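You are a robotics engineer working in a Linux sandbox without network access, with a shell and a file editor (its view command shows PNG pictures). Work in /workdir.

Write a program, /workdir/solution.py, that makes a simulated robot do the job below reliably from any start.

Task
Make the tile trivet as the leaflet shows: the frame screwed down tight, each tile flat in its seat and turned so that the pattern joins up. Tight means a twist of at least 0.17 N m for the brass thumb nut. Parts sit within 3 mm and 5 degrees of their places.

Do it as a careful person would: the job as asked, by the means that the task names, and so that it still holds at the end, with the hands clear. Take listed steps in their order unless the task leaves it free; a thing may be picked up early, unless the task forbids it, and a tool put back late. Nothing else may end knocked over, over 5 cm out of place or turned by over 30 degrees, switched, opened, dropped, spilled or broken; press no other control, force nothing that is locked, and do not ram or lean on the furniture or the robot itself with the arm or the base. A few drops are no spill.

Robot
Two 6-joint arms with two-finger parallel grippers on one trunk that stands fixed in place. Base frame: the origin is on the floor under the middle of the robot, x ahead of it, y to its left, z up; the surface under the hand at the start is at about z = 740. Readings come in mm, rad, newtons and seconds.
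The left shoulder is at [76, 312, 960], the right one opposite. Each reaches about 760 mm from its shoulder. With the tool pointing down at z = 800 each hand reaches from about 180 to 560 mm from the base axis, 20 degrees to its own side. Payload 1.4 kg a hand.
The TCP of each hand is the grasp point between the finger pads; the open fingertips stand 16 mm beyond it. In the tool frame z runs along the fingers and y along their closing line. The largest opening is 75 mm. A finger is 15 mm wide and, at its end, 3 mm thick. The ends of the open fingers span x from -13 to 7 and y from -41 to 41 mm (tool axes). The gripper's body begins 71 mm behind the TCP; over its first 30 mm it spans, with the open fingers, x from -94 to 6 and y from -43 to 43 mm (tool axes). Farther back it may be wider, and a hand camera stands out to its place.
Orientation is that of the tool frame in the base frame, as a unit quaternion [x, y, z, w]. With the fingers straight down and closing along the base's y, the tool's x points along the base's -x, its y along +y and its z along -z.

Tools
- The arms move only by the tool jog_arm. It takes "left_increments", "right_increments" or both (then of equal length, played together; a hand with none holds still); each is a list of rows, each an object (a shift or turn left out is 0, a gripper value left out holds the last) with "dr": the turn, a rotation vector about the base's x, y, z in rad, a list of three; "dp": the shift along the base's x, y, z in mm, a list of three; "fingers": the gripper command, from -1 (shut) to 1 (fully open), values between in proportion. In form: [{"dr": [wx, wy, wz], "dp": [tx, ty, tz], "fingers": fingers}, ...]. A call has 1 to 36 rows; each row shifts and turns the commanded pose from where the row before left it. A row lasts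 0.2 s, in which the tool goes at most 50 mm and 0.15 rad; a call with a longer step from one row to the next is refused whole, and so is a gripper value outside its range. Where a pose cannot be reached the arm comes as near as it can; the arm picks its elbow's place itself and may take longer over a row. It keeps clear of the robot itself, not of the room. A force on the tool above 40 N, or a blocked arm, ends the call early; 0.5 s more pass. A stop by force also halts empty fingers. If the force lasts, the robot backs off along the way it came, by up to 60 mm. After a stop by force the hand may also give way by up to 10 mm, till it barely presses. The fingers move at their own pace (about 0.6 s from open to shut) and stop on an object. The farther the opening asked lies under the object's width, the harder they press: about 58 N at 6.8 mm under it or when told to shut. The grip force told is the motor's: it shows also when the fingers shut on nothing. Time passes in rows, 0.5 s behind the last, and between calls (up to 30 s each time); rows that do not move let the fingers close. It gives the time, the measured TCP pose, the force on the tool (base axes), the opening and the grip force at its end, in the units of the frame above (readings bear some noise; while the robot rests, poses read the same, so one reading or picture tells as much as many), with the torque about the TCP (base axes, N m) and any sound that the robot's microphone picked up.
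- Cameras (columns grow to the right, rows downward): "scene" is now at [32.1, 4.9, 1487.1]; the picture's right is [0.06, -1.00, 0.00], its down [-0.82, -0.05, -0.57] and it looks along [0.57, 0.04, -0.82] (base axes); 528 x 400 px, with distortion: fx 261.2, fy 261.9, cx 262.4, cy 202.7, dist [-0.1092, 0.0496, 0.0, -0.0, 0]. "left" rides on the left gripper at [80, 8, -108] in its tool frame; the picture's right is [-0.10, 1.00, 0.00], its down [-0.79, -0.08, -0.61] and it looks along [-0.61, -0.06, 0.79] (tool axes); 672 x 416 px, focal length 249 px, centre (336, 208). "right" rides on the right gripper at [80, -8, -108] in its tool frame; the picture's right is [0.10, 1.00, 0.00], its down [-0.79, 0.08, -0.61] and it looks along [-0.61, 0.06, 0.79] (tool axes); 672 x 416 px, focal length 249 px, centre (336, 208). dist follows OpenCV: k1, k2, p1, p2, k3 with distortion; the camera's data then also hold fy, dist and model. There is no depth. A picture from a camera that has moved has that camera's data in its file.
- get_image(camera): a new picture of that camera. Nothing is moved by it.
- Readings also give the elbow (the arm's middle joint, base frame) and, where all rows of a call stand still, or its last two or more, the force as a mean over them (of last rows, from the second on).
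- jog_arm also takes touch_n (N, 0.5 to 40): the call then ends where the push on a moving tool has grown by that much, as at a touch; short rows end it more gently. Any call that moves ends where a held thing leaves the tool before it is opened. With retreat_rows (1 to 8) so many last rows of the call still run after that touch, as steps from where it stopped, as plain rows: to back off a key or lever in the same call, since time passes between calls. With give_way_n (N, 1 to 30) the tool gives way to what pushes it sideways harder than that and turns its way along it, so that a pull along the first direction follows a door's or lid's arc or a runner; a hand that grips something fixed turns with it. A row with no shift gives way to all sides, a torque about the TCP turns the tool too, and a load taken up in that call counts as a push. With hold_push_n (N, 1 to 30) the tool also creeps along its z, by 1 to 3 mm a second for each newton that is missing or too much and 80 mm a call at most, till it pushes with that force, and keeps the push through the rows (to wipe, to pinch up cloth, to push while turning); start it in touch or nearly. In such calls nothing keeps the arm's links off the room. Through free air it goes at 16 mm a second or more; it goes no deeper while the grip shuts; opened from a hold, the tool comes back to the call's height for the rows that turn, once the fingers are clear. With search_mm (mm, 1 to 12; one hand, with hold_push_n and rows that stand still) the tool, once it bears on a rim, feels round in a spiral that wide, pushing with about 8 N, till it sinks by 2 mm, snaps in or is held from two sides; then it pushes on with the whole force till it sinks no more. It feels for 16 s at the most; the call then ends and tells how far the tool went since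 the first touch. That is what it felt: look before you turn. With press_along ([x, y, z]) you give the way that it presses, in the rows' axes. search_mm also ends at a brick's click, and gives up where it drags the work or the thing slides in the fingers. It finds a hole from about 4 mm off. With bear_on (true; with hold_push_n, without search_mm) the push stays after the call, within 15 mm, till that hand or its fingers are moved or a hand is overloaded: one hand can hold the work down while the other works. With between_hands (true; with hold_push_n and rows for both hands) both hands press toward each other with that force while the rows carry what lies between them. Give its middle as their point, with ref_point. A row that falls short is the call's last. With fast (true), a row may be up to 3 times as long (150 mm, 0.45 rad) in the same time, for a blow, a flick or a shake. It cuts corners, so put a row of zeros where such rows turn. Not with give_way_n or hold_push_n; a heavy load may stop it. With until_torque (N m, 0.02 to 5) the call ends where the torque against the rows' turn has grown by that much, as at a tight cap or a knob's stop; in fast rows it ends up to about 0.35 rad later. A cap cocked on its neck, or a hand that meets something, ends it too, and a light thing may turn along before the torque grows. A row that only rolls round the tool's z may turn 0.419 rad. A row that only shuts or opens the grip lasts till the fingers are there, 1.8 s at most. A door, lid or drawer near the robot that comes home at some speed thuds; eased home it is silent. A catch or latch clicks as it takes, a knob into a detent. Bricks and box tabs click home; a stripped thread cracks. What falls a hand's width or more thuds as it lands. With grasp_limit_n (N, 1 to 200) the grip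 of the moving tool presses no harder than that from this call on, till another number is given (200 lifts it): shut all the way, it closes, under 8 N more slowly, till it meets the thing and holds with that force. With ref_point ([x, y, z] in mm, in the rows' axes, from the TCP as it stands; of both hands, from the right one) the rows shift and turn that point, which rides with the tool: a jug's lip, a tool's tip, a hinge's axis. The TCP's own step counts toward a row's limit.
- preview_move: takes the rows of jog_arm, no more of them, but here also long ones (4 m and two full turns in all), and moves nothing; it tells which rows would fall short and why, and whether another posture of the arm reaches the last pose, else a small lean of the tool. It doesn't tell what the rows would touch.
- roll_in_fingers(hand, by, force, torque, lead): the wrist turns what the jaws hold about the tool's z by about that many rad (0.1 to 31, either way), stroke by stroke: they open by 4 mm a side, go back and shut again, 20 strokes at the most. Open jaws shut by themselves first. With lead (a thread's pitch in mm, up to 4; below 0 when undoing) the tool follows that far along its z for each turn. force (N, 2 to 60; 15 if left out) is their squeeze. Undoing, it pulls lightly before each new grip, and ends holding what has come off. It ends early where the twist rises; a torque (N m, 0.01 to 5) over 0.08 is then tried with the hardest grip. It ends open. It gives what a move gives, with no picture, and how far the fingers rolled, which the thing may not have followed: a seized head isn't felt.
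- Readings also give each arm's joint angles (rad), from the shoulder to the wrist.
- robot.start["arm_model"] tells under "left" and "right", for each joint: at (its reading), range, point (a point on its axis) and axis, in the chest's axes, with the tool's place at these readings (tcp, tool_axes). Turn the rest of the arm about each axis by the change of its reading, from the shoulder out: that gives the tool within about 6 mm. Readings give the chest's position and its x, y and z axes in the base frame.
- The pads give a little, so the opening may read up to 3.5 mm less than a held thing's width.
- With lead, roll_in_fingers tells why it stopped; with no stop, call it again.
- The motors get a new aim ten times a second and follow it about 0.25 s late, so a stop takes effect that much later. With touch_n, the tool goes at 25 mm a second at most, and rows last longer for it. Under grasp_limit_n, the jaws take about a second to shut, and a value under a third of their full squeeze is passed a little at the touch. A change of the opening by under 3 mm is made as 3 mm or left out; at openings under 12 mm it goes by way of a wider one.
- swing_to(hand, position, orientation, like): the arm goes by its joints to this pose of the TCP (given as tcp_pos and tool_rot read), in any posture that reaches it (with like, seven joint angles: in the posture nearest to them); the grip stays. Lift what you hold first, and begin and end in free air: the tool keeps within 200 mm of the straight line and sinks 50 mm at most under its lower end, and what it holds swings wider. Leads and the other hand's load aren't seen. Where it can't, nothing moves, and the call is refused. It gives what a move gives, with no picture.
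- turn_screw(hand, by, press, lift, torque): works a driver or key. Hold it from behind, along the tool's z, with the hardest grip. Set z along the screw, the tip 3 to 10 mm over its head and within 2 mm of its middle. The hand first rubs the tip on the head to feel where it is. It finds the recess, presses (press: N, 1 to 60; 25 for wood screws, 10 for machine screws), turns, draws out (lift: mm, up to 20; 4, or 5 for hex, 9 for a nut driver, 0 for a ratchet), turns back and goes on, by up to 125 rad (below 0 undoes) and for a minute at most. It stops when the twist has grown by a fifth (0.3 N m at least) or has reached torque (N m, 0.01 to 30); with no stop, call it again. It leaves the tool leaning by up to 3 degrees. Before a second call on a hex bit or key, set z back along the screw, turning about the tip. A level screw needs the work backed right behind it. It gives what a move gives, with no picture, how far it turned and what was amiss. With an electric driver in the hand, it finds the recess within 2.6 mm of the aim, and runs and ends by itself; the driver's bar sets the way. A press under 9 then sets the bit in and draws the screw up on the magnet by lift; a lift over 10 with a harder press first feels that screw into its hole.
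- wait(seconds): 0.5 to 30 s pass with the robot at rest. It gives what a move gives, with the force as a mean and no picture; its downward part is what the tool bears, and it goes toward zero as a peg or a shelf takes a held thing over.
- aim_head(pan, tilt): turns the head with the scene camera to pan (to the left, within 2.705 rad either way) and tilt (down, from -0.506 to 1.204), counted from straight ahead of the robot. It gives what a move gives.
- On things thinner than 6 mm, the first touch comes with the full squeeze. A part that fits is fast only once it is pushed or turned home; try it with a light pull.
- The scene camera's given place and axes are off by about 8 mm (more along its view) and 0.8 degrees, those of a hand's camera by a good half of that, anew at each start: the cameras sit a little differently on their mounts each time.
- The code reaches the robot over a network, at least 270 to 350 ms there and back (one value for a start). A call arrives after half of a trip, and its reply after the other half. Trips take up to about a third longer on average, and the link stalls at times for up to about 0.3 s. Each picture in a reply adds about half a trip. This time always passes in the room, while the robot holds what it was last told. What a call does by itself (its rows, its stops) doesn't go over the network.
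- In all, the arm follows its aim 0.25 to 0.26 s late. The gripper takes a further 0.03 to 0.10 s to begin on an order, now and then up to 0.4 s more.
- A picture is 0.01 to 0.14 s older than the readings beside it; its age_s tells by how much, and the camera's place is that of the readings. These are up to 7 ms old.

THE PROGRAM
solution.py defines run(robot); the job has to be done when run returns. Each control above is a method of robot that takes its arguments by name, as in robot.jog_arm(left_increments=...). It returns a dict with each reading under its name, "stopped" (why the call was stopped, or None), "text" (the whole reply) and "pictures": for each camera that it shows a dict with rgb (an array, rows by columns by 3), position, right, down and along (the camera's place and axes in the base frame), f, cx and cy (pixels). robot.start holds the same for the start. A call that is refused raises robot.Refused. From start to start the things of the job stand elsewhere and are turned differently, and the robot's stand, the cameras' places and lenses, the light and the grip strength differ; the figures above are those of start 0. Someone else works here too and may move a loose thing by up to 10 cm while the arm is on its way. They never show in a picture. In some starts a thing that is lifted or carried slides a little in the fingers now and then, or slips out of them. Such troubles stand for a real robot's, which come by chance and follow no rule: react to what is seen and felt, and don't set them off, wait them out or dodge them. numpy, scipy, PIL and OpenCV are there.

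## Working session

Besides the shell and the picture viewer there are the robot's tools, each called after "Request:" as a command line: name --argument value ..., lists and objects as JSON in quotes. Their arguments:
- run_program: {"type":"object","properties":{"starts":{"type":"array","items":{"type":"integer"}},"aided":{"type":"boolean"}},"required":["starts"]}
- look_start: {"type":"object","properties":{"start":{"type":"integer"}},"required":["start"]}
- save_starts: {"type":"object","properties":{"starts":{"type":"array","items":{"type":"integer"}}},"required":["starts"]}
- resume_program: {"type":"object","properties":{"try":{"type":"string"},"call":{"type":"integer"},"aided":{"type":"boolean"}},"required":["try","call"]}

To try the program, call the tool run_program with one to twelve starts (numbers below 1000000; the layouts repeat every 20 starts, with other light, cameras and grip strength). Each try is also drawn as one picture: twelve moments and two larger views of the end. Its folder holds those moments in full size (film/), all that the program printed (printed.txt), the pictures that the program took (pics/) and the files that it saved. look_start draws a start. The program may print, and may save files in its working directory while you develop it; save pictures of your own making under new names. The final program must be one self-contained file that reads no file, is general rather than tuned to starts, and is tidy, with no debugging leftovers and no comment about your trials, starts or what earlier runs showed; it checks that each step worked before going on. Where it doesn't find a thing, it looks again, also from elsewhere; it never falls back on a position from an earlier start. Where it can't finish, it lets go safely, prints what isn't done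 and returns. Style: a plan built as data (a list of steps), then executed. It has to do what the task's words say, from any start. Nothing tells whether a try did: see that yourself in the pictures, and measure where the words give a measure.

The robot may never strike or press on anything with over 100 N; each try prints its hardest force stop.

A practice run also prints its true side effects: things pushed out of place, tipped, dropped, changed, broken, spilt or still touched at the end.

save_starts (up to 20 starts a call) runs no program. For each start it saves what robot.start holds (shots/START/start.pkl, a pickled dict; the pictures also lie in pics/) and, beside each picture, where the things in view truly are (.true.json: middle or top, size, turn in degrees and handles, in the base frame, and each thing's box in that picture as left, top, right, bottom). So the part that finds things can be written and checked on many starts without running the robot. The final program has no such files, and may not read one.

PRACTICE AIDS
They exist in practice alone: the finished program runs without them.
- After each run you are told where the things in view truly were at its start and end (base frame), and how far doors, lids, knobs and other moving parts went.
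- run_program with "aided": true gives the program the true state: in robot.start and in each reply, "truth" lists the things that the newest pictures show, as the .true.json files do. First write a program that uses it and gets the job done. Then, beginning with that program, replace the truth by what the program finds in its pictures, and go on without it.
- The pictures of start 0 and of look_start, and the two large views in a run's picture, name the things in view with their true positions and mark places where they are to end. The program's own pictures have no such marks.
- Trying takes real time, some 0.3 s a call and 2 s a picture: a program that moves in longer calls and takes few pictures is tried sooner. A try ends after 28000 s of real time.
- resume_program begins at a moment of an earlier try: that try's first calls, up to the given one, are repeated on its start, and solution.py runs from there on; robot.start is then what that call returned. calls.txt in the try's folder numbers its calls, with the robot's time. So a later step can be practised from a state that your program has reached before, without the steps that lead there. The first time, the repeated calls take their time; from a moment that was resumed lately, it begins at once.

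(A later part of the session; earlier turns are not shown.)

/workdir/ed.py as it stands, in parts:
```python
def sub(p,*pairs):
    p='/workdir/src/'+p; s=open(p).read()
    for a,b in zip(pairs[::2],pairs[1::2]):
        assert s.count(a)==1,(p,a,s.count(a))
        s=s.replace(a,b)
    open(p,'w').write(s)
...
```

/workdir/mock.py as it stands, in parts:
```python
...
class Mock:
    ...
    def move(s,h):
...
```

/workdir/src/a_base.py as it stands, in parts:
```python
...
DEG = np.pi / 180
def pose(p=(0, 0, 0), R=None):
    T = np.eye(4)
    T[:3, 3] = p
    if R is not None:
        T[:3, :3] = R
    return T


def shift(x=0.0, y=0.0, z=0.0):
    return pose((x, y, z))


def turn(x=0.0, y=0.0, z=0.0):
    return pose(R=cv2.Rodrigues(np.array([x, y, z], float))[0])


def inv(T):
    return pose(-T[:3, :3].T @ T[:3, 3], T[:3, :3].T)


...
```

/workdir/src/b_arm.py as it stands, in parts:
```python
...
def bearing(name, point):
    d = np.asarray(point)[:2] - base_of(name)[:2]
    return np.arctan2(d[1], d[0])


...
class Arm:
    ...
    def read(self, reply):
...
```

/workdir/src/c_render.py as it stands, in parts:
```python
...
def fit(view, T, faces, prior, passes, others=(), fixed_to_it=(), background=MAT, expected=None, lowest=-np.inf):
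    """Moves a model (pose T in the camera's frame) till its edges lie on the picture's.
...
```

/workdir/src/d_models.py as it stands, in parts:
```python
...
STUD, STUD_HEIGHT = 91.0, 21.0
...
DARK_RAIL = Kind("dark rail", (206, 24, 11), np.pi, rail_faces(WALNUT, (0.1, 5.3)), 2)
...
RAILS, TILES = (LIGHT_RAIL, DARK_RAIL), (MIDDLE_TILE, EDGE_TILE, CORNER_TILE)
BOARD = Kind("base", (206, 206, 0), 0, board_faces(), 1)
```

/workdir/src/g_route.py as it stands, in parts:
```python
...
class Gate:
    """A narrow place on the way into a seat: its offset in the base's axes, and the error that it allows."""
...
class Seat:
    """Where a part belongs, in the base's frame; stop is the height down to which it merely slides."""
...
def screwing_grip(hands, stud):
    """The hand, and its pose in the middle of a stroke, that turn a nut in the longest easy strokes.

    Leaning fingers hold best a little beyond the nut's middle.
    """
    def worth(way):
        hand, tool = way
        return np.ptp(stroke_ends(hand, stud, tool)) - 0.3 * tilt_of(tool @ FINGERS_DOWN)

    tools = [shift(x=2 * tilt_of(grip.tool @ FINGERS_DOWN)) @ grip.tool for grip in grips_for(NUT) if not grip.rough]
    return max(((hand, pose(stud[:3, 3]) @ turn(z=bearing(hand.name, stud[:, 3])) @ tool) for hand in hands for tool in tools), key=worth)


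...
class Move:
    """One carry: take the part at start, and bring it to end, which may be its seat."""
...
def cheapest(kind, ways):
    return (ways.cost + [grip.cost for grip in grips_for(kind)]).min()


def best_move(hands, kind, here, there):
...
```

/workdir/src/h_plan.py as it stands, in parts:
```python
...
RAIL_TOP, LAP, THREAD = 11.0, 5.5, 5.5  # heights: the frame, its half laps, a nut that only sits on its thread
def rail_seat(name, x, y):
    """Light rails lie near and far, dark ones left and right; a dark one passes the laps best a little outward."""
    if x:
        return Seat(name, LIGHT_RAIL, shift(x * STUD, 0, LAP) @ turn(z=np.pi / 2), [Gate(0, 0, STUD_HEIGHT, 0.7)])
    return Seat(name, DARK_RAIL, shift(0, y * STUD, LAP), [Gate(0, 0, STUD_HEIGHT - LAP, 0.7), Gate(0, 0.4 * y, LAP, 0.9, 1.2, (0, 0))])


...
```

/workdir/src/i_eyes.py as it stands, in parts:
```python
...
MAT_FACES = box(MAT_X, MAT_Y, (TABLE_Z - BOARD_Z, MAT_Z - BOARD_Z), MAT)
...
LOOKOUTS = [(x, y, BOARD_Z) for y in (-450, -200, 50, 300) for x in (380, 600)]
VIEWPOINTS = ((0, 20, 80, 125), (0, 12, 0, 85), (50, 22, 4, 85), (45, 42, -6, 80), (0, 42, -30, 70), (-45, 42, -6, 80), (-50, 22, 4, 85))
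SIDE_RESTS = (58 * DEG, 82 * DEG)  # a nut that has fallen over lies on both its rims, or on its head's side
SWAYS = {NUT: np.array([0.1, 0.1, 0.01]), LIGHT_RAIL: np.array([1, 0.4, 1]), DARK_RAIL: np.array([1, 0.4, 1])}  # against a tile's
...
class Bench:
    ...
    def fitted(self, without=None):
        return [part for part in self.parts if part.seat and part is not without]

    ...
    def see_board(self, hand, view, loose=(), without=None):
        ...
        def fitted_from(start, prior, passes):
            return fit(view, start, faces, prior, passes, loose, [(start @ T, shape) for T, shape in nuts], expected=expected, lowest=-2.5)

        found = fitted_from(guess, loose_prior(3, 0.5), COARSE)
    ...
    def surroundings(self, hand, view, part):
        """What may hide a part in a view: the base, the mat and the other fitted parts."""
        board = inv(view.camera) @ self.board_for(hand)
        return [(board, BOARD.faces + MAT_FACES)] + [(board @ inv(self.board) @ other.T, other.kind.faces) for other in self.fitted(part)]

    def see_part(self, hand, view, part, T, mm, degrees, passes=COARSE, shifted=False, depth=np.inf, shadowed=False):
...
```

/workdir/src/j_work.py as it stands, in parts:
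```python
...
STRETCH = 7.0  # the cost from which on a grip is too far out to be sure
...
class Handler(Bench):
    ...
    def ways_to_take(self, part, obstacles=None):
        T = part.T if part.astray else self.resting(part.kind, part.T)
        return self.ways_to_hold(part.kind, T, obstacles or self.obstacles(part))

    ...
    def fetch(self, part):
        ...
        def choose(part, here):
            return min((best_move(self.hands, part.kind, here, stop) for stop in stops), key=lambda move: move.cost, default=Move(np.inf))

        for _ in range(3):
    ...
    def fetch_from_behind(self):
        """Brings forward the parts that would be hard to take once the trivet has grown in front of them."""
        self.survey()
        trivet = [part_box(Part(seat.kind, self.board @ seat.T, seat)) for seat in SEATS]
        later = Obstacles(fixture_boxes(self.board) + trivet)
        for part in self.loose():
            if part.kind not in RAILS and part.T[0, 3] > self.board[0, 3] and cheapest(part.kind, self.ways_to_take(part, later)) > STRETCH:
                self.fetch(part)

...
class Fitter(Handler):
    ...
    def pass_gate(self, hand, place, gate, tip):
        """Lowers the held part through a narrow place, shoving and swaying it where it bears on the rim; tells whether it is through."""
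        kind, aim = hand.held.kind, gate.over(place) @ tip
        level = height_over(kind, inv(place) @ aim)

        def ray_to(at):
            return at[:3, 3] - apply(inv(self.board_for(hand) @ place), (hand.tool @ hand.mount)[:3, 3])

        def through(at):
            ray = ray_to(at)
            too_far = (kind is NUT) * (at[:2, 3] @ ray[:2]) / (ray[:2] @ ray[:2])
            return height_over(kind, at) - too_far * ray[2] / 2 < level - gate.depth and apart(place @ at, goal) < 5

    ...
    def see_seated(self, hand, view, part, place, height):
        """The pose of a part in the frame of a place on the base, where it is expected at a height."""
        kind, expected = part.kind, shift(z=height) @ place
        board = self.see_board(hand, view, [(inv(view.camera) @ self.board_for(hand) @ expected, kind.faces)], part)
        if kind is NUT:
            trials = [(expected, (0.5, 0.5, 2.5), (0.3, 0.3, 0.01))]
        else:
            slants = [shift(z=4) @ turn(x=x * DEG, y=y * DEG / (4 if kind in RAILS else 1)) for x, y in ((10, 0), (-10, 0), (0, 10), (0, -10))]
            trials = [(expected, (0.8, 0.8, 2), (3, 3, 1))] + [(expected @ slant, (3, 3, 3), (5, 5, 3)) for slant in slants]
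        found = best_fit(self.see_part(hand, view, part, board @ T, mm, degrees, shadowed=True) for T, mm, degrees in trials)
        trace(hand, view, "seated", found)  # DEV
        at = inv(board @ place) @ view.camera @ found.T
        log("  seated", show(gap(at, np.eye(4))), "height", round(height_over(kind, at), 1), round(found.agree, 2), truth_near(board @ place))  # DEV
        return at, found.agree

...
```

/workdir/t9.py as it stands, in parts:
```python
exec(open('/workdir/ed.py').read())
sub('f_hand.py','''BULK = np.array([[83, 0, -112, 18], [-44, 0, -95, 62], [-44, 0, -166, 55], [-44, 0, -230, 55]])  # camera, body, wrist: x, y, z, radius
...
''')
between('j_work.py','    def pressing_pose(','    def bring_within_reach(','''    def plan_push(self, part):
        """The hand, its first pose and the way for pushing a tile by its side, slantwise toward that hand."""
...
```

```bash
cd /workdir && cat > /tmp/e.py <<'EOF'
exec(open('/workdir/ed.py').read())
sub('g_route.py','''    return max(((hand, pose(stud[:3, 3]) @ turn(z=bearing(hand.name, stud[:, 3])) @ tool) for hand in hands for tool in tools), key=worth)
''','''    ways = [(hand, pose(stud[:3, 3]) @ turn(z=bearing(hand.name, stud[:, 3])) @ tool) for hand in hands for tool in tools]
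    return max(ways, key=worth)
''')
sub('h_plan.py','''    return Seat(name, DARK_RAIL, shift(0, y * STUD, LAP), [Gate(0, 0, STUD_HEIGHT - LAP, 0.7), Gate(0, 0.4 * y, LAP, 0.9, 1.2, (0, 0))])
''','''    studs, laps = Gate(0, 0, STUD_HEIGHT - LAP, 0.7), Gate(0, 0.4 * y, LAP, 0.9, 1.2, (0, 0))
    return Seat(name, DARK_RAIL, shift(0, y * STUD, LAP), [studs, laps])
''')
sub('i_eyes.py','''(0, 42, -30, 70), (-45, 42, -6, 80), (-50, 22, 4, 85))''','''(0, 42, -30, 70),
              (-45, 42, -6, 80), (-50, 22, 4, 85))  # for calibrating: swing, lean, distance, height''',
'''            return fit(view, start, faces, prior, passes, loose, [(start @ T, shape) for T, shape in nuts], expected=expected, lowest=-2.5)
''','''            on_top = [(start @ T, shape) for T, shape in nuts]
            return fit(view, start, faces, prior, passes, loose, on_top, expected=expected, lowest=-2.5)
''','''        return [(board, BOARD.faces + MAT_FACES)] + [(board @ inv(self.board) @ other.T, other.kind.faces) for other in self.fitted(part)]
''','''        others = [(board @ inv(self.board) @ other.T, other.kind.faces) for other in self.fitted(part)]
        return [(board, BOARD.faces + MAT_FACES)] + others
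''')
sub('j_work.py','''            return min((best_move(self.hands, part.kind, here, stop) for stop in stops), key=lambda move: move.cost, default=Move(np.inf))
''','''            moves = [best_move(self.hands, part.kind, here, stop) for stop in stops]
            return min(moves, key=lambda move: move.cost, default=Move(np.inf))
''','''            if part.kind not in RAILS and part.T[0, 3] > self.board[0, 3] and cheapest(part.kind, self.ways_to_take(part, later)) > STRETCH:
''','''            behind = part.kind not in RAILS and part.T[0, 3] > self.board[0, 3]
            if behind and cheapest(part.kind, self.ways_to_take(part, later)) > STRETCH:
''','''shoving and swaying it where it bears on the rim; tells whether it is through."""''','''shoving and swaying it on the rim; tells whether it is through."""''',
'''            slants = [shift(z=4) @ turn(x=x * DEG, y=y * DEG / (4 if kind in RAILS else 1)) for x, y in ((10, 0), (-10, 0), (0, 10), (0, -10))]
''','''            across, along = 10 * DEG, (2.5 if kind in RAILS else 10) * DEG
            slants = [shift(z=4) @ turn(x, y) for x, y in ((across, 0), (-across, 0), (0, along), (0, -along))]
''')
EOF
python3 /tmp/e.py && python3 build.py final && python3 unused.py && python3 build.py dev && export OMP_NUM_THREADS=1 OPENBLAS_NUM_THREADS=1 && (timeout 400 python3 mock.py 18 0.08 > mock18.out 2>&1 & timeout 400 python3 mock.py 1 > mock1.out 2>&1; wait); tail -4 mock18.out mock1.out
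```

```text
2404 lines
unused ['run']
confirmed {'score'}
attrs set()
undefined {'trouble'}
long []
2522 linestail: option used in invalid context -- 4
```

```bash
cd /workdir && for f in mock18.out mock1.out; do tail -n 6 $f; done; rm -rf src_bak9; cp -r src src_bak9
```

```text
Could not put on the near right nut: the thumb nut is not to be seen in the fingers.
Could not lay the right tile: the edge tile is not to be seen in the fingers.
The trivet is made.
calls 968 time 2078.500000000216 cpu 134
18 seated 17 tight 4
The trivet is made.
calls 1001 time 2166.9000000001715 cpu 120
1 seated 17 tight 4
```

Request:
run_program --starts '[80,81,82,83,85,89,91,93,94,95,96,98]'

```text
start 80: the program ran to its end; ended at 2742 s after 1318 calls; force stops 0; side effects: none; picture: runs/034_start80/film.png
truly, at the start (base frame, mm): light frame rail middle [533.0, -143.0, 760.0], turned 0.0 degrees; light frame rail middle [533.0, -255.0, 760.0], turned 0.0 degrees; dark frame rail middle [533.0, -199.0, 760.0], turned 0.0 degrees; dark frame rail middle [533.0, -311.0, 760.0], turned 0.0 degrees; middle tile middle [466.0, 195.0, 754.0], turned 91.0 degrees; edge tile middle [364.0, 341.0, 746.0], turned -4.0 degrees; edge tile middle [505.0, 303.0, 754.0], turned -95.0 degrees; edge tile middle [530.0, 208.0, 754.0], turned -178.0 degrees; edge tile middle [631.0, 179.0, 754.0], turned -75.0 degrees; corner tile middle [528.0, 480.0, 752.0], turned -139.0 degrees; corner tile middle [490.0, 392.0, 754.0], turned -80.0 degrees; corner tile middle [691.0, 287.0, 754.0], turned 180.0 degrees; corner tile middle [574.0, 368.0, 754.0], turned -9.0 degrees; brass thumb nut middle [441.0, -407.0, 756.0], turned -55.0 degrees; brass thumb nut middle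 [512.0, -416.0, 756.0], turned 59.0 degrees; brass thumb nut middle [590.0, -398.0, 756.0], turned 38.0 degrees
truly, at the end (base frame, mm): light frame rail middle [441.0, 27.0, 763.0], turned 90.0 degrees; light frame rail middle [625.0, 25.0, 763.0], turned 89.0 degrees; dark frame rail middle [533.0, -65.0, 763.0], turned -1.0 degrees; dark frame rail middle [533.0, 117.0, 763.0], turned 0.0 degrees; middle tile middle [533.0, 26.0, 764.0], turned 90.0 degrees; edge tile middle [533.0, 80.0, 764.0], turned 0.0 degrees; edge tile middle [586.0, 26.0, 764.0], turned -90.0 degrees; edge tile middle [479.0, 27.0, 764.0], turned 90.0 degrees; edge tile middle [533.0, -27.0, 764.0], turned 179.0 degrees; corner tile middle [479.0, 81.0, 764.0], turned 90.0 degrees; corner tile middle [586.0, -28.0, 764.0], turned -90.0 degrees; corner tile middle [478.0, -27.0, 764.0], turned 180.0 degrees; corner tile middle [586.0, 79.0, 764.0], turned 0.0 degrees; brass thumb nut middle [623.0, -66.0, 777.0], turned -44.0 degrees; brass thumb nut middle [625.0, 116.0, 777.0], turned 109.0 degrees; brass thumb nut middle [443.0, 117.0, 777.0], turned 83.0 degrees
Could not put on the right rail: the right rail does not sit in its seat.
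Could not lay the far right tile: the corner tile has been moved.
The trivet is made.
calls 1318 time 2742.2 cpu 126

start 81: the program ran to its end; ended at 2839 s after 1381 calls; force stops 0; side effects: none; picture: runs/034_start81/film.png
truly, at the start (base frame, mm): light frame rail middle [533.0, -243.0, 760.0], turned 0.0 degrees; light frame rail middle [533.0, -355.0, 760.0], turned 0.0 degrees; dark frame rail middle [533.0, -299.0, 760.0], turned 0.0 degrees; dark frame rail middle [533.0, -411.0, 760.0], turned 0.0 degrees; middle tile middle [448.0, 108.0, 754.0], turned -86.0 degrees; edge tile middle [410.0, 270.0, 753.0], turned 130.0 degrees; edge tile middle [454.0, 375.0, 753.0], turned 87.0 degrees; edge tile middle [530.0, 108.0, 754.0], turned -178.0 degrees; edge tile middle [688.0, -36.0, 754.0], turned -99.0 degrees; corner tile middle [424.0, 194.0, 754.0], turned -97.0 degrees; corner tile middle [528.0, 258.0, 754.0], turned 178.0 degrees; corner tile middle [651.0, 220.0, 754.0], turned -139.0 degrees; corner tile middle [589.0, 375.0, 753.0], turned 57.0 degrees; brass thumb nut middle [509.0, -515.0, 756.0], turned -99.0 degrees; brass thumb nut middle [279.0, -510.0, 748.0], turned 109.0 degrees; brass thumb nut middle [670.0, -429.0, 756.0], turned -122.0 degrees
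truly, at the end (base frame, mm): light frame rail middle [442.0, -73.0, 763.0], turned 89.0 degrees; light frame rail middle [625.0, -75.0, 763.0], turned 90.0 degrees; dark frame rail middle [535.0, 17.0, 763.0], turned 0.0 degrees; dark frame rail middle [533.0, -165.0, 763.0], turned -1.0 degrees; middle tile middle [533.0, -74.0, 764.0], turned -91.0 degrees; edge tile middle [479.0, -73.0, 764.0], turned 90.0 degrees; edge tile middle [534.0, -20.0, 764.0], turned -1.0 degrees; edge tile middle [533.0, -128.0, 764.0], turned 179.0 degrees; edge tile middle [587.0, -75.0, 764.0], turned -91.0 degrees; corner tile middle [587.0, -128.0, 764.0], turned -90.0 degrees; corner tile middle [479.0, -19.0, 764.0], turned 90.0 degrees; corner tile middle [478.0, -127.0, 764.0], turned 179.0 degrees; corner tile middle [587.0, -20.0, 764.0], turned -1.0 degrees; brass thumb nut middle [624.0, -166.0, 777.0], turned -90.0 degrees; brass thumb nut middle [443.0, 17.0, 777.0], turned -153.0 degrees; brass thumb nut middle [442.0, -165.0, 777.0], turned -112.0 degrees
Could not lay the right tile: the right arm was stopped in row 6 (right hand): the held thing left the tool; the commanded pose is now the measured one.
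The trivet is made.
calls 1381 time 2838.8 cpu 131

start 82: the program ran to its end; ended at 2592 s after 1257 calls; force stops 0; side effects: none; picture: runs/034_start82/film.png
truly, at the start (base frame, mm): light frame rail middle [533.0, -143.0, 760.0], turned 0.0 degrees; light frame rail middle [533.0, -255.0, 760.0], turned 0.0 degrees; dark frame rail middle [533.0, -199.0, 760.0], turned 0.0 degrees; dark frame rail middle [533.0, -311.0, 760.0], turned 0.0 degrees; middle tile middle [448.0, 208.0, 754.0], turned -86.0 degrees; edge tile middle [494.0, 425.0, 754.0], turned 169.0 degrees; edge tile middle [476.0, 351.0, 754.0], turned 13.0 degrees; edge tile middle [530.0, 208.0, 754.0], turned -178.0 degrees; edge tile middle [612.0, 294.0, 754.0], turned -88.0 degrees; corner tile middle [365.0, 322.0, 746.0], turned -2.0 degrees; corner tile middle [408.0, 470.0, 753.0], turned -14.0 degrees; corner tile middle [690.0, 299.0, 754.0], turned 110.0 degrees; corner tile middle [624.0, 423.0, 754.0], turned -42.0 degrees; brass thumb nut middle [349.0, -371.0, 748.0], turned -11.0 degrees; brass thumb nut middle [399.0, -279.0, 748.0], turned 24.0 degrees; brass thumb nut middle [597.0, -380.0, 756.0], turned 22.0 degrees
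truly, at the end (base frame, mm): light frame rail middle [625.0, 24.0, 763.0], turned -90.0 degrees; light frame rail middle [442.0, 26.0, 763.0], turned 90.0 degrees; dark frame rail middle [532.0, -66.0, 763.0], turned 0.0 degrees; dark frame rail middle [533.0, 116.0, 763.0], turned 0.0 degrees; middle tile middle [533.0, 25.0, 764.0], turned -90.0 degrees; edge tile middle [533.0, 79.0, 764.0], turned 0.0 degrees; edge tile middle [479.0, 26.0, 764.0], turned 90.0 degrees; edge tile middle [534.0, -28.0, 764.0], turned 180.0 degrees; edge tile middle [586.0, 25.0, 764.0], turned -90.0 degrees; corner tile middle [588.0, 78.0, 764.0], turned 0.0 degrees; corner tile middle [478.0, -28.0, 764.0], turned 180.0 degrees; corner tile middle [480.0, 79.0, 764.0], turned 90.0 degrees; corner tile middle [588.0, -29.0, 764.0], turned -90.0 degrees; brass thumb nut middle [625.0, 115.0, 777.0], turned 44.0 degrees; brass thumb nut middle [442.0, -66.0, 777.0], turned 43.0 degrees; brass thumb nut middle [624.0, -67.0, 777.0], turned 34.0 degrees
Could not put on the far left nut: the thumb nut keeps being somewhere else.
The trivet is made.
calls 1257 time 2591.4 cpu 120

start 83: the program ran to its end; ended at 3106 s after 1502 calls; force stops 0; side effects: none; picture: runs/034_start83/film.png
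truly, at the start (base frame, mm): light frame rail middle [533.0, -243.0, 760.0], turned 0.0 degrees; light frame rail middle [533.0, -355.0, 760.0], turned 0.0 degrees; dark frame rail middle [533.0, -299.0, 760.0], turned 0.0 degrees; dark frame rail middle [533.0, -411.0, 760.0], turned 0.0 degrees; middle tile middle [467.0, 99.0, 754.0], turned -53.0 degrees; edge tile middle [458.0, 203.0, 754.0], turned 71.0 degrees; edge tile middle [532.0, 329.0, 754.0], turned 86.0 degrees; edge tile middle [569.0, 116.0, 754.0], turned -142.0 degrees; edge tile middle [673.0, 197.0, 754.0], turned 84.0 degrees; corner tile middle [431.0, 365.0, 754.0], turned -169.0 degrees; corner tile middle [355.0, 260.0, 746.0], turned 83.0 degrees; corner tile middle [683.0, 118.0, 754.0], turned -123.0 degrees; corner tile middle [701.0, 271.0, 754.0], turned -24.0 degrees; brass thumb nut middle [495.0, -566.0, 748.0], turned -101.0 degrees; brass thumb nut middle [402.0, -499.0, 749.0], turned -13.0 degrees; brass thumb nut middle [701.0, -434.0, 756.0], turned -43.0 degrees
truly, at the end (base frame, mm): light frame rail middle [440.0, -72.0, 763.0], turned 89.0 degrees; light frame rail middle [623.0, -75.0, 763.0], turned 89.0 degrees; dark frame rail middle [533.0, 17.0, 763.0], turned -1.0 degrees; dark frame rail middle [530.0, -164.0, 763.0], turned -1.0 degrees; middle tile middle [531.0, -74.0, 764.0], turned -91.0 degrees; edge tile middle [584.0, -74.0, 764.0], turned -91.0 degrees; edge tile middle [532.0, -20.0, 764.0], turned -1.0 degrees; edge tile middle [530.0, -127.0, 764.0], turned 180.0 degrees; edge tile middle [477.0, -73.0, 764.0], turned 89.0 degrees; corner tile middle [585.0, -128.0, 764.0], turned -90.0 degrees; corner tile middle [586.0, -21.0, 764.0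], turned -1.0 degrees; corner tile middle [477.0, -19.0, 764.0], turned 89.0 degrees; corner tile middle [476.0, -126.0, 764.0], turned 179.0 degrees; brass thumb nut middle [623.0, 16.0, 777.0], turned -77.0 degrees; brass thumb nut middle [441.0, 18.0, 777.0], turned 22.0 degrees; brass thumb nut middle [439.0, -164.0, 777.0], turned -50.0 degrees
The trivet is made.
calls 1502 time 3105.5 cpu 143

start 85: the program ran to its end; ended at 3127 s after 1588 calls; force stops 0; side effects: none; picture: runs/034_start85/film.png
truly, at the start (base frame, mm): light frame rail middle [533.0, -243.0, 760.0], turned 0.0 degrees; light frame rail middle [533.0, -355.0, 760.0], turned 0.0 degrees; dark frame rail middle [533.0, -299.0, 760.0], turned 0.0 degrees; dark frame rail middle [533.0, -411.0, 760.0], turned 0.0 degrees; middle tile middle [448.0, 108.0, 754.0], turned -86.0 degrees; edge tile middle [406.0, 330.0, 753.0], turned 158.0 degrees; edge tile middle [530.0, 194.0, 754.0], turned -93.0 degrees; edge tile middle [530.0, 108.0, 754.0], turned -178.0 degrees; edge tile middle [692.0, 19.0, 754.0], turned -163.0 degrees; corner tile middle [503.0, 353.0, 754.0], turned -18.0 degrees; corner tile middle [450.0, 199.0, 754.0], turned -169.0 degrees; corner tile middle [612.0, 169.0, 754.0], turned 5.0 degrees; corner tile middle [711.0, 262.0, 754.0], turned 76.0 degrees; brass thumb nut middle [400.0, -458.0, 748.0], turned 143.0 degrees; brass thumb nut middle [446.0, -561.0, 748.0], turned 15.0 degrees; brass thumb nut middle [685.0, -419.0, 756.0], turned -59.0 degrees
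truly, at the end (base frame, mm): light frame rail middle [441.0, -73.0, 763.0], turned 90.0 degrees; light frame rail middle [625.0, -75.0, 763.0], turned 90.0 degrees; dark frame rail middle [534.0, 17.0, 763.0], turned -1.0 degrees; dark frame rail middle [532.0, -165.0, 763.0], turned 0.0 degrees; middle tile middle [533.0, -75.0, 764.0], turned -91.0 degrees; edge tile middle [586.0, -74.0, 764.0], turned -90.0 degrees; edge tile middle [479.0, -74.0, 764.0], turned 90.0 degrees; edge tile middle [532.0, -127.0, 764.0], turned 180.0 degrees; edge tile middle [533.0, -22.0, 764.0], turned 0.0 degrees; corner tile middle [586.0, -128.0, 764.0], turned -90.0 degrees; corner tile middle [479.0, -20.0, 764.0], turned 90.0 degrees; corner tile middle [586.0, -21.0, 764.0], turned 0.0 degrees; corner tile middle [478.0, -127.0, 764.0], turned 180.0 degrees; brass thumb nut middle [623.0, -166.0, 777.0], turned 135.0 degrees; brass thumb nut middle [443.0, 17.0, 777.0], turned 67.0 degrees; brass thumb nut middle [441.0, -165.0, 777.0], turned -52.0 degrees
Could not lay the middle tile: the right arm was stopped in row 5 (right hand): the held thing left the tool; the commanded pose is now the measured one.
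The trivet is made.
calls 1588 time 3126.7 cpu 144

start 89: the program ran to its end; ended at 3197 s after 1501 calls; force stops 0; side effects: none; picture: runs/034_start89/film.png
truly, at the start (base frame, mm): light frame rail middle [533.0, -243.0, 760.0], turned 0.0 degrees; light frame rail middle [533.0, -355.0, 760.0], turned 0.0 degrees; dark frame rail middle [533.0, -299.0, 760.0], turned 0.0 degrees; dark frame rail middle [533.0, -411.0, 760.0], turned 0.0 degrees; middle tile middle [448.0, 108.0, 754.0], turned -86.0 degrees; edge tile middle [499.0, 380.0, 752.0], turned -23.0 degrees; edge tile middle [444.0, 271.0, 754.0], turned -80.0 degrees; edge tile middle [522.0, 137.0, 754.0], turned -64.0 degrees; edge tile middle [698.0, 14.0, 754.0], turned 152.0 degrees; corner tile middle [335.0, 245.0, 746.0], turned -39.0 degrees; corner tile middle [525.0, 264.0, 754.0], turned 117.0 degrees; corner tile middle [686.0, 137.0, 754.0], turned -79.0 degrees; corner tile middle [670.0, 356.0, 754.0], turned -99.0 degrees; brass thumb nut middle [339.0, -570.0, 748.0], turned 86.0 degrees; brass thumb nut middle [334.0, -424.0, 748.0], turned -38.0 degrees; brass thumb nut middle [668.0, -371.0, 756.0], turned -77.0 degrees
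truly, at the end (base frame, mm): light frame rail middle [626.0, -75.0, 763.0], turned 90.0 degrees; light frame rail middle [442.0, -74.0, 763.0], turned 90.0 degrees; dark frame rail middle [534.0, 17.0, 763.0], turned 0.0 degrees; dark frame rail middle [533.0, -166.0, 763.0], turned -1.0 degrees; middle tile middle [533.0, -75.0, 764.0], turned -90.0 degrees; edge tile middle [479.0, -74.0, 764.0], turned 90.0 degrees; edge tile middle [534.0, -129.0, 764.0], turned 180.0 degrees; edge tile middle [587.0, -75.0, 764.0], turned -90.0 degrees; edge tile middle [534.0, -20.0, 764.0], turned 0.0 degrees; corner tile middle [587.0, -21.0, 764.0], turned -1.0 degrees; corner tile middle [586.0, -129.0, 764.0], turned -91.0 degrees; corner tile middle [479.0, -127.0, 764.0], turned 180.0 degrees; corner tile middle [479.0, -22.0, 764.0], turned 90.0 degrees; brass thumb nut middle [625.0, 16.0, 777.0], turned 121.0 degrees; brass thumb nut middle [625.0, -166.0, 777.0], turned -18.0 degrees; brass thumb nut middle [443.0, 17.0, 777.0], turned 170.0 degrees
Could not put on the near left nut: the right arm was stopped in row 6 (right hand): the held thing left the tool; the commanded pose is now the measured one.
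Could not put on the near left nut: the near left nut is not in its seat.
The trivet is made.
calls 1501 time 3196.3 cpu 201

start 91: the program ran to its end; ended at 2907 s after 1392 calls; force stops 0; side effects: none; picture: runs/034_start91/film.png
truly, at the start (base frame, mm): light frame rail middle [533.0, -193.0, 760.0], turned 0.0 degrees; light frame rail middle [533.0, -305.0, 760.0], turned 0.0 degrees; dark frame rail middle [533.0, -249.0, 760.0], turned 0.0 degrees; dark frame rail middle [533.0, -361.0, 760.0], turned 0.0 degrees; middle tile middle [431.0, 136.0, 754.0], turned 153.0 degrees; edge tile middle [457.0, 394.0, 754.0], turned 170.0 degrees; edge tile middle [530.0, 244.0, 754.0], turned -93.0 degrees; edge tile middle [540.0, 129.0, 754.0], turned 80.0 degrees; edge tile middle [677.0, 252.0, 754.0], turned 145.0 degrees; corner tile middle [317.0, 335.0, 746.0], turned 71.0 degrees; corner tile middle [404.0, 238.0, 752.0], turned -10.0 degrees; corner tile middle [612.0, 158.0, 754.0], turned -94.0 degrees; corner tile middle [607.0, 377.0, 754.0], turned 81.0 degrees; brass thumb nut middle [443.0, -518.0, 748.0], turned 163.0 degrees; brass thumb nut middle [395.0, -400.0, 751.0], turned -82.0 degrees; brass thumb nut middle [535.0, -484.0, 751.0], turned 81.0 degrees
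truly, at the end (base frame, mm): light frame rail middle [441.0, -23.0, 763.0], turned 90.0 degrees; light frame rail middle [624.0, -25.0, 763.0], turned 89.0 degrees; dark frame rail middle [533.0, 67.0, 763.0], turned 0.0 degrees; dark frame rail middle [532.0, -115.0, 763.0], turned -1.0 degrees; middle tile middle [534.0, -24.0, 764.0], turned 90.0 degrees; edge tile middle [532.0, -77.0, 764.0], turned 180.0 degrees; edge tile middle [586.0, -24.0, 764.0], turned -90.0 degrees; edge tile middle [533.0, 30.0, 764.0], turned -1.0 degrees; edge tile middle [478.0, -23.0, 764.0], turned 90.0 degrees; corner tile middle [586.0, -78.0, 764.0], turned -90.0 degrees; corner tile middle [587.0, 29.0, 764.0], turned 0.0 degrees; corner tile middle [478.0, -77.0, 764.0], turned 180.0 degrees; corner tile middle [479.0, 30.0, 764.0], turned 91.0 degrees; brass thumb nut middle [625.0, 66.0, 777.0], turned -177.0 degrees; brass thumb nut middle [624.0, -116.0, 777.0], turned -10.0 degrees; brass thumb nut middle [443.0, 67.0, 777.0], turned -149.0 degrees
Could not put on the near right nut: the near right nut is not in its seat.
The trivet is made.
calls 1392 time 2907.2 cpu 161

start 93: the program ran to its end; ended at 2765 s after 1422 calls; force stops 0; side effects: none; picture: runs/034_start93/film.png
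truly, at the start (base frame, mm): light frame rail middle [533.0, -93.0, 760.0], turned 0.0 degrees; light frame rail middle [533.0, -205.0, 760.0], turned 0.0 degrees; dark frame rail middle [533.0, -149.0, 760.0], turned 0.0 degrees; dark frame rail middle [533.0, -261.0, 760.0], turned 0.0 degrees; middle tile middle [448.0, 258.0, 754.0], turned -86.0 degrees; edge tile middle [423.0, 489.0, 754.0], turned -73.0 degrees; edge tile middle [257.0, 377.0, 746.0], turned -72.0 degrees; edge tile middle [530.0, 303.0, 754.0], turned -151.0 degrees; edge tile middle [650.0, 223.0, 754.0], turned -67.0 degrees; corner tile middle [454.0, 380.0, 754.0], turned -87.0 degrees; corner tile middle [530.0, 430.0, 754.0], turned -87.0 degrees; corner tile middle [694.0, 353.0, 754.0], turned 71.0 degrees; corner tile middle [631.0, 501.0, 754.0], turned 142.0 degrees; brass thumb nut middle [399.0, -197.0, 748.0], turned -73.0 degrees; brass thumb nut middle [373.0, -391.0, 748.0], turned 173.0 degrees; brass thumb nut middle [662.0, -317.0, 756.0], turned 134.0 degrees
truly, at the end (base frame, mm): light frame rail middle [624.0, 75.0, 763.0], turned -90.0 degrees; light frame rail middle [441.0, 77.0, 763.0], turned 90.0 degrees; dark frame rail middle [531.0, -15.0, 763.0], turned 0.0 degrees; dark frame rail middle [533.0, 167.0, 763.0], turned 180.0 degrees; middle tile middle [533.0, 76.0, 764.0], turned -90.0 degrees; edge tile middle [586.0, 76.0, 764.0], turned -90.0 degrees; edge tile middle [478.0, 76.0, 764.0], turned 90.0 degrees; edge tile middle [533.0, 128.0, 764.0], turned 0.0 degrees; edge tile middle [532.0, 23.0, 764.0], turned 180.0 degrees; corner tile middle [587.0, 130.0, 764.0], turned 0.0 degrees; corner tile middle [587.0, 22.0, 764.0], turned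 -91.0 degrees; corner tile middle [477.0, 22.0, 764.0], turned 180.0 degrees; corner tile middle [479.0, 130.0, 764.0], turned 90.0 degrees; brass thumb nut middle [624.0, 166.0, 777.0], turned -110.0 degrees; brass thumb nut middle [442.0, 167.0, 777.0], turned -144.0 degrees; brass thumb nut middle [623.0, -16.0, 777.0], turned 121.0 degrees
Could not put on the right rail: the right arm was stopped in row 6 (right hand): the held thing left the tool; the commanded pose is now the measured one.
Could not lay the left tile: the left arm was stopped in row 6 (left hand): the held thing left the tool; the commanded pose is now the measured one.
The trivet is made.
calls 1422 time 2764.9 cpu 128

start 94: the program ran to its end; ended at 3172 s after 1571 calls; force stops 0; side effects: none; picture: runs/034_start94/film.png
truly, at the start (base frame, mm): light frame rail middle [533.0, -243.0, 760.0], turned 0.0 degrees; light frame rail middle [533.0, -355.0, 760.0], turned 0.0 degrees; dark frame rail middle [533.0, -299.0, 760.0], turned 0.0 degrees; dark frame rail middle [533.0, -411.0, 760.0], turned 0.0 degrees; middle tile middle [448.0, 108.0, 754.0], turned -86.0 degrees; edge tile middle [468.0, 242.0, 754.0], turned -63.0 degrees; edge tile middle [317.0, 193.0, 746.0], turned 146.0 degrees; edge tile middle [530.0, 108.0, 754.0], turned -178.0 degrees; edge tile middle [624.0, 216.0, 754.0], turned -68.0 degrees; corner tile middle [493.0, 367.0, 754.0], turned 6.0 degrees; corner tile middle [394.0, 354.0, 751.0], turned 114.0 degrees; corner tile middle [670.0, 99.0, 754.0], turned -153.0 degrees; corner tile middle [640.0, 335.0, 754.0], turned -94.0 degrees; brass thumb nut middle [297.0, -489.0, 748.0], turned 31.0 degrees; brass thumb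 nut middle [384.0, -559.0, 748.0], turned 58.0 degrees; brass thumb nut middle [672.0, -350.0, 756.0], turned -60.0 degrees
truly, at the end (base frame, mm): light frame rail middle [624.0, -76.0, 763.0], turned 90.0 degrees; light frame rail middle [441.0, -75.0, 763.0], turned 90.0 degrees; dark frame rail middle [533.0, 16.0, 763.0], turned 0.0 degrees; dark frame rail middle [532.0, -167.0, 763.0], turned -1.0 degrees; middle tile middle [532.0, -75.0, 764.0], turned -90.0 degrees; edge tile middle [587.0, -76.0, 764.0], turned -90.0 degrees; edge tile middle [532.0, -21.0, 764.0], turned 0.0 degrees; edge tile middle [532.0, -129.0, 764.0], turned 180.0 degrees; edge tile middle [478.0, -75.0, 764.0], turned 90.0 degrees; corner tile middle [587.0, -22.0, 764.0], turned -1.0 degrees; corner tile middle [479.0, -21.0, 764.0], turned 91.0 degrees; corner tile middle [585.0, -130.0, 764.0], turned -90.0 degrees; corner tile middle [478.0, -129.0, 764.0], turned 179.0 degrees; brass thumb nut middle [442.0, 16.0, 777.0], turned 105.0 degrees; brass thumb nut middle [623.0, -167.0, 777.0], turned 80.0 degrees; brass thumb nut middle [624.0, 15.0, 777.0], turned -67.0 degrees
Could not lay the right tile: the left arm was stopped in row 6 (left hand): the held thing left the tool; the commanded pose is now the measured one.
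Could not lay the right tile: the edge tile keeps being somewhere else.
Could not lay the near tile: the left arm was stopped in row 7 (left hand): the held thing left the tool; the commanded pose is now the measured one.
The trivet is made.
calls 1571 time 3171.6 cpu 176

start 95: the program ran to its end; ended at 3080 s after 1501 calls; force stops 0; side effects: none; picture: runs/034_start95/film.png
truly, at the start (base frame, mm): light frame rail middle [533.0, -93.0, 760.0], turned 0.0 degrees; light frame rail middle [533.0, -205.0, 760.0], turned 0.0 degrees; dark frame rail middle [533.0, -149.0, 760.0], turned 0.0 degrees; dark frame rail middle [533.0, -261.0, 760.0], turned 0.0 degrees; middle tile middle [455.0, 230.0, 754.0], turned -148.0 degrees; edge tile middle [248.0, 415.0, 746.0], turned -160.0 degrees; edge tile middle [348.0, 399.0, 746.0], turned 100.0 degrees; edge tile middle [530.0, 258.0, 754.0], turned -178.0 degrees; edge tile middle [702.0, 267.0, 754.0], turned -85.0 degrees; corner tile middle [525.0, 514.0, 754.0], turned -159.0 degrees; corner tile middle [505.0, 332.0, 754.0], turned 74.0 degrees; corner tile middle [681.0, 383.0, 754.0], turned 74.0 degrees; corner tile middle [667.0, 499.0, 754.0], turned -117.0 degrees; brass thumb nut middle [334.0, -281.0, 748.0], turned -167.0 degrees; brass thumb nut middle [382.0, -429.0, 748.0], turned 27.0 degrees; brass thumb nut middle [687.0, -208.0, 756.0], turned -151.0 degrees
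truly, at the end (base frame, mm): light frame rail middle [624.0, 75.0, 763.0], turned -90.0 degrees; light frame rail middle [441.0, 76.0, 763.0], turned 90.0 degrees; dark frame rail middle [532.0, 167.0, 763.0], turned 0.0 degrees; dark frame rail middle [531.0, -15.0, 763.0], turned 0.0 degrees; middle tile middle [532.0, 76.0, 764.0], turned 180.0 degrees; edge tile middle [478.0, 76.0, 764.0], turned 90.0 degrees; edge tile middle [532.0, 129.0, 764.0], turned 0.0 degrees; edge tile middle [585.0, 75.0, 764.0], turned -90.0 degrees; edge tile middle [532.0, 23.0, 764.0], turned 180.0 degrees; corner tile middle [586.0, 22.0, 764.0], turned -90.0 degrees; corner tile middle [586.0, 129.0, 764.0], turned 0.0 degrees; corner tile middle [478.0, 130.0, 764.0], turned 90.0 degrees; corner tile middle [478.0, 22.0, 764.0], turned 180.0 degrees; brass thumb nut middle [624.0, 166.0, 777.0], turned -159.0 degrees; brass thumb nut middle [623.0, -16.0, 777.0], turned 48.0 degrees; brass thumb nut middle [442.0, 167.0, 777.0], turned -135.0 degrees
Could not put on the left rail: the dark rail does not go in.
Could not put on the near right nut: the near right nut is not in its seat.
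Could not put on the near right nut: no hand can take the thumb nut.
The trivet is made.
calls 1501 time 3079.5 cpu 194

start 96: the program ran to its end; ended at 2814 s after 1409 calls; force stops 0; side effects: none; picture: runs/034_start96/film.png
truly, at the start (base frame, mm): light frame rail middle [533.0, -93.0, 760.0], turned 0.0 degrees; light frame rail middle [533.0, -205.0, 760.0], turned 0.0 degrees; dark frame rail middle [533.0, -149.0, 760.0], turned 0.0 degrees; dark frame rail middle [533.0, -261.0, 760.0], turned 0.0 degrees; middle tile middle [432.0, 236.0, 754.0], turned -17.0 degrees; edge tile middle [425.0, 496.0, 754.0], turned 142.0 degrees; edge tile middle [451.0, 411.0, 754.0], turned -96.0 degrees; edge tile middle [538.0, 287.0, 754.0], turned 83.0 degrees; edge tile middle [648.0, 279.0, 754.0], turned -15.0 degrees; corner tile middle [329.0, 362.0, 746.0], turned -112.0 degrees; corner tile middle [504.0, 490.0, 754.0], turned 80.0 degrees; corner tile middle [698.0, 103.0, 754.0], turned -119.0 degrees; corner tile middle [623.0, 500.0, 754.0], turned 51.0 degrees; brass thumb nut middle [505.0, -412.0, 748.0], turned 93.0 degrees; brass thumb nut middle [332.0, -240.0, 748.0], turned 104.0 degrees; brass thumb nut middle [612.0, -329.0, 756.0], turned 179.0 degrees
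truly, at the end (base frame, mm): light frame rail middle [625.0, 75.0, 763.0], turned -91.0 degrees; light frame rail middle [441.0, 77.0, 763.0], turned 90.0 degrees; dark frame rail middle [533.0, 168.0, 763.0], turned 0.0 degrees; dark frame rail middle [533.0, -15.0, 763.0], turned -1.0 degrees; middle tile middle [533.0, 76.0, 764.0], turned 0.0 degrees; edge tile middle [533.0, 22.0, 764.0], turned 180.0 degrees; edge tile middle [586.0, 76.0, 764.0], turned -90.0 degrees; edge tile middle [533.0, 130.0, 764.0], turned 0.0 degrees; edge tile middle [478.0, 77.0, 764.0], turned 90.0 degrees; corner tile middle [586.0, 21.0, 764.0], turned -90.0 degrees; corner tile middle [586.0, 130.0, 764.0], turned -1.0 degrees; corner tile middle [479.0, 23.0, 764.0], turned 180.0 degrees; corner tile middle [479.0, 131.0, 764.0], turned 90.0 degrees; brass thumb nut middle [624.0, -16.0, 777.0], turned 106.0 degrees; brass thumb nut middle [625.0, 166.0, 777.0], turned 112.0 degrees; brass thumb nut middle [443.0, 168.0, 777.0], turned -150.0 degrees
Could not put on the right rail: the right arm was stopped in row 6 (right hand): the held thing left the tool; the commanded pose is now the measured one.
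Could not lay the near right tile: the left arm was stopped in row 6 (left hand): the held thing left the tool; the commanded pose is now the measured one.
The trivet is made.
calls 1409 time 2813.8 cpu 154

start 98: the program ran to its end; ended at 2834 s after 1373 calls; force stops 0; side effects: none; picture: runs/034_start98/film.png
truly, at the start (base frame, mm): light frame rail middle [533.0, -143.0, 760.0], turned 0.0 degrees; light frame rail middle [533.0, -255.0, 760.0], turned 0.0 degrees; dark frame rail middle [533.0, -199.0, 760.0], turned 0.0 degrees; dark frame rail middle [533.0, -311.0, 760.0], turned 0.0 degrees; middle tile middle [448.0, 208.0, 754.0], turned -86.0 degrees; edge tile middle [428.0, 456.0, 754.0], turned 36.0 degrees; edge tile middle [307.0, 329.0, 746.0], turned -160.0 degrees; edge tile middle [601.0, 212.0, 754.0], turned -105.0 degrees; edge tile middle [695.0, 299.0, 754.0], turned -137.0 degrees; corner tile middle [454.0, 357.0, 754.0], turned -116.0 degrees; corner tile middle [516.0, 436.0, 754.0], turned -88.0 degrees; corner tile middle [681.0, 157.0, 754.0], turned -101.0 degrees; corner tile middle [694.0, 433.0, 754.0], turned -66.0 degrees; brass thumb nut middle [355.0, -438.0, 748.0], turned 97.0 degrees; brass thumb nut middle [281.0, -250.0, 748.0], turned -103.0 degrees; brass thumb nut middle [708.0, -326.0, 756.0], turned -62.0 degrees
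truly, at the end (base frame, mm): light frame rail middle [442.0, 26.0, 763.0], turned 90.0 degrees; light frame rail middle [625.0, 25.0, 763.0], turned 90.0 degrees; dark frame rail middle [533.0, -65.0, 763.0], turned 0.0 degrees; dark frame rail middle [533.0, 116.0, 763.0], turned 0.0 degrees; middle tile middle [533.0, 26.0, 764.0], turned -90.0 degrees; edge tile middle [479.0, 26.0, 764.0], turned 90.0 degrees; edge tile middle [534.0, -27.0, 764.0], turned 180.0 degrees; edge tile middle [586.0, 25.0, 764.0], turned -90.0 degrees; edge tile middle [533.0, 79.0, 764.0], turned -1.0 degrees; corner tile middle [479.0, 80.0, 764.0], turned 90.0 degrees; corner tile middle [587.0, 78.0, 764.0], turned 0.0 degrees; corner tile middle [587.0, -28.0, 764.0], turned -90.0 degrees; corner tile middle [479.0, -27.0, 764.0], turned 180.0 degrees; brass thumb nut middle [443.0, 117.0, 777.0], turned 149.0 degrees; brass thumb nut middle [625.0, 116.0, 777.0], turned -100.0 degrees; brass thumb nut middle [442.0, -65.0, 777.0], turned -38.0 degrees
Could not lay the near left tile: the corner tile has been moved.
The trivet is made.
calls 1373 time 2834.2 cpu 126
```

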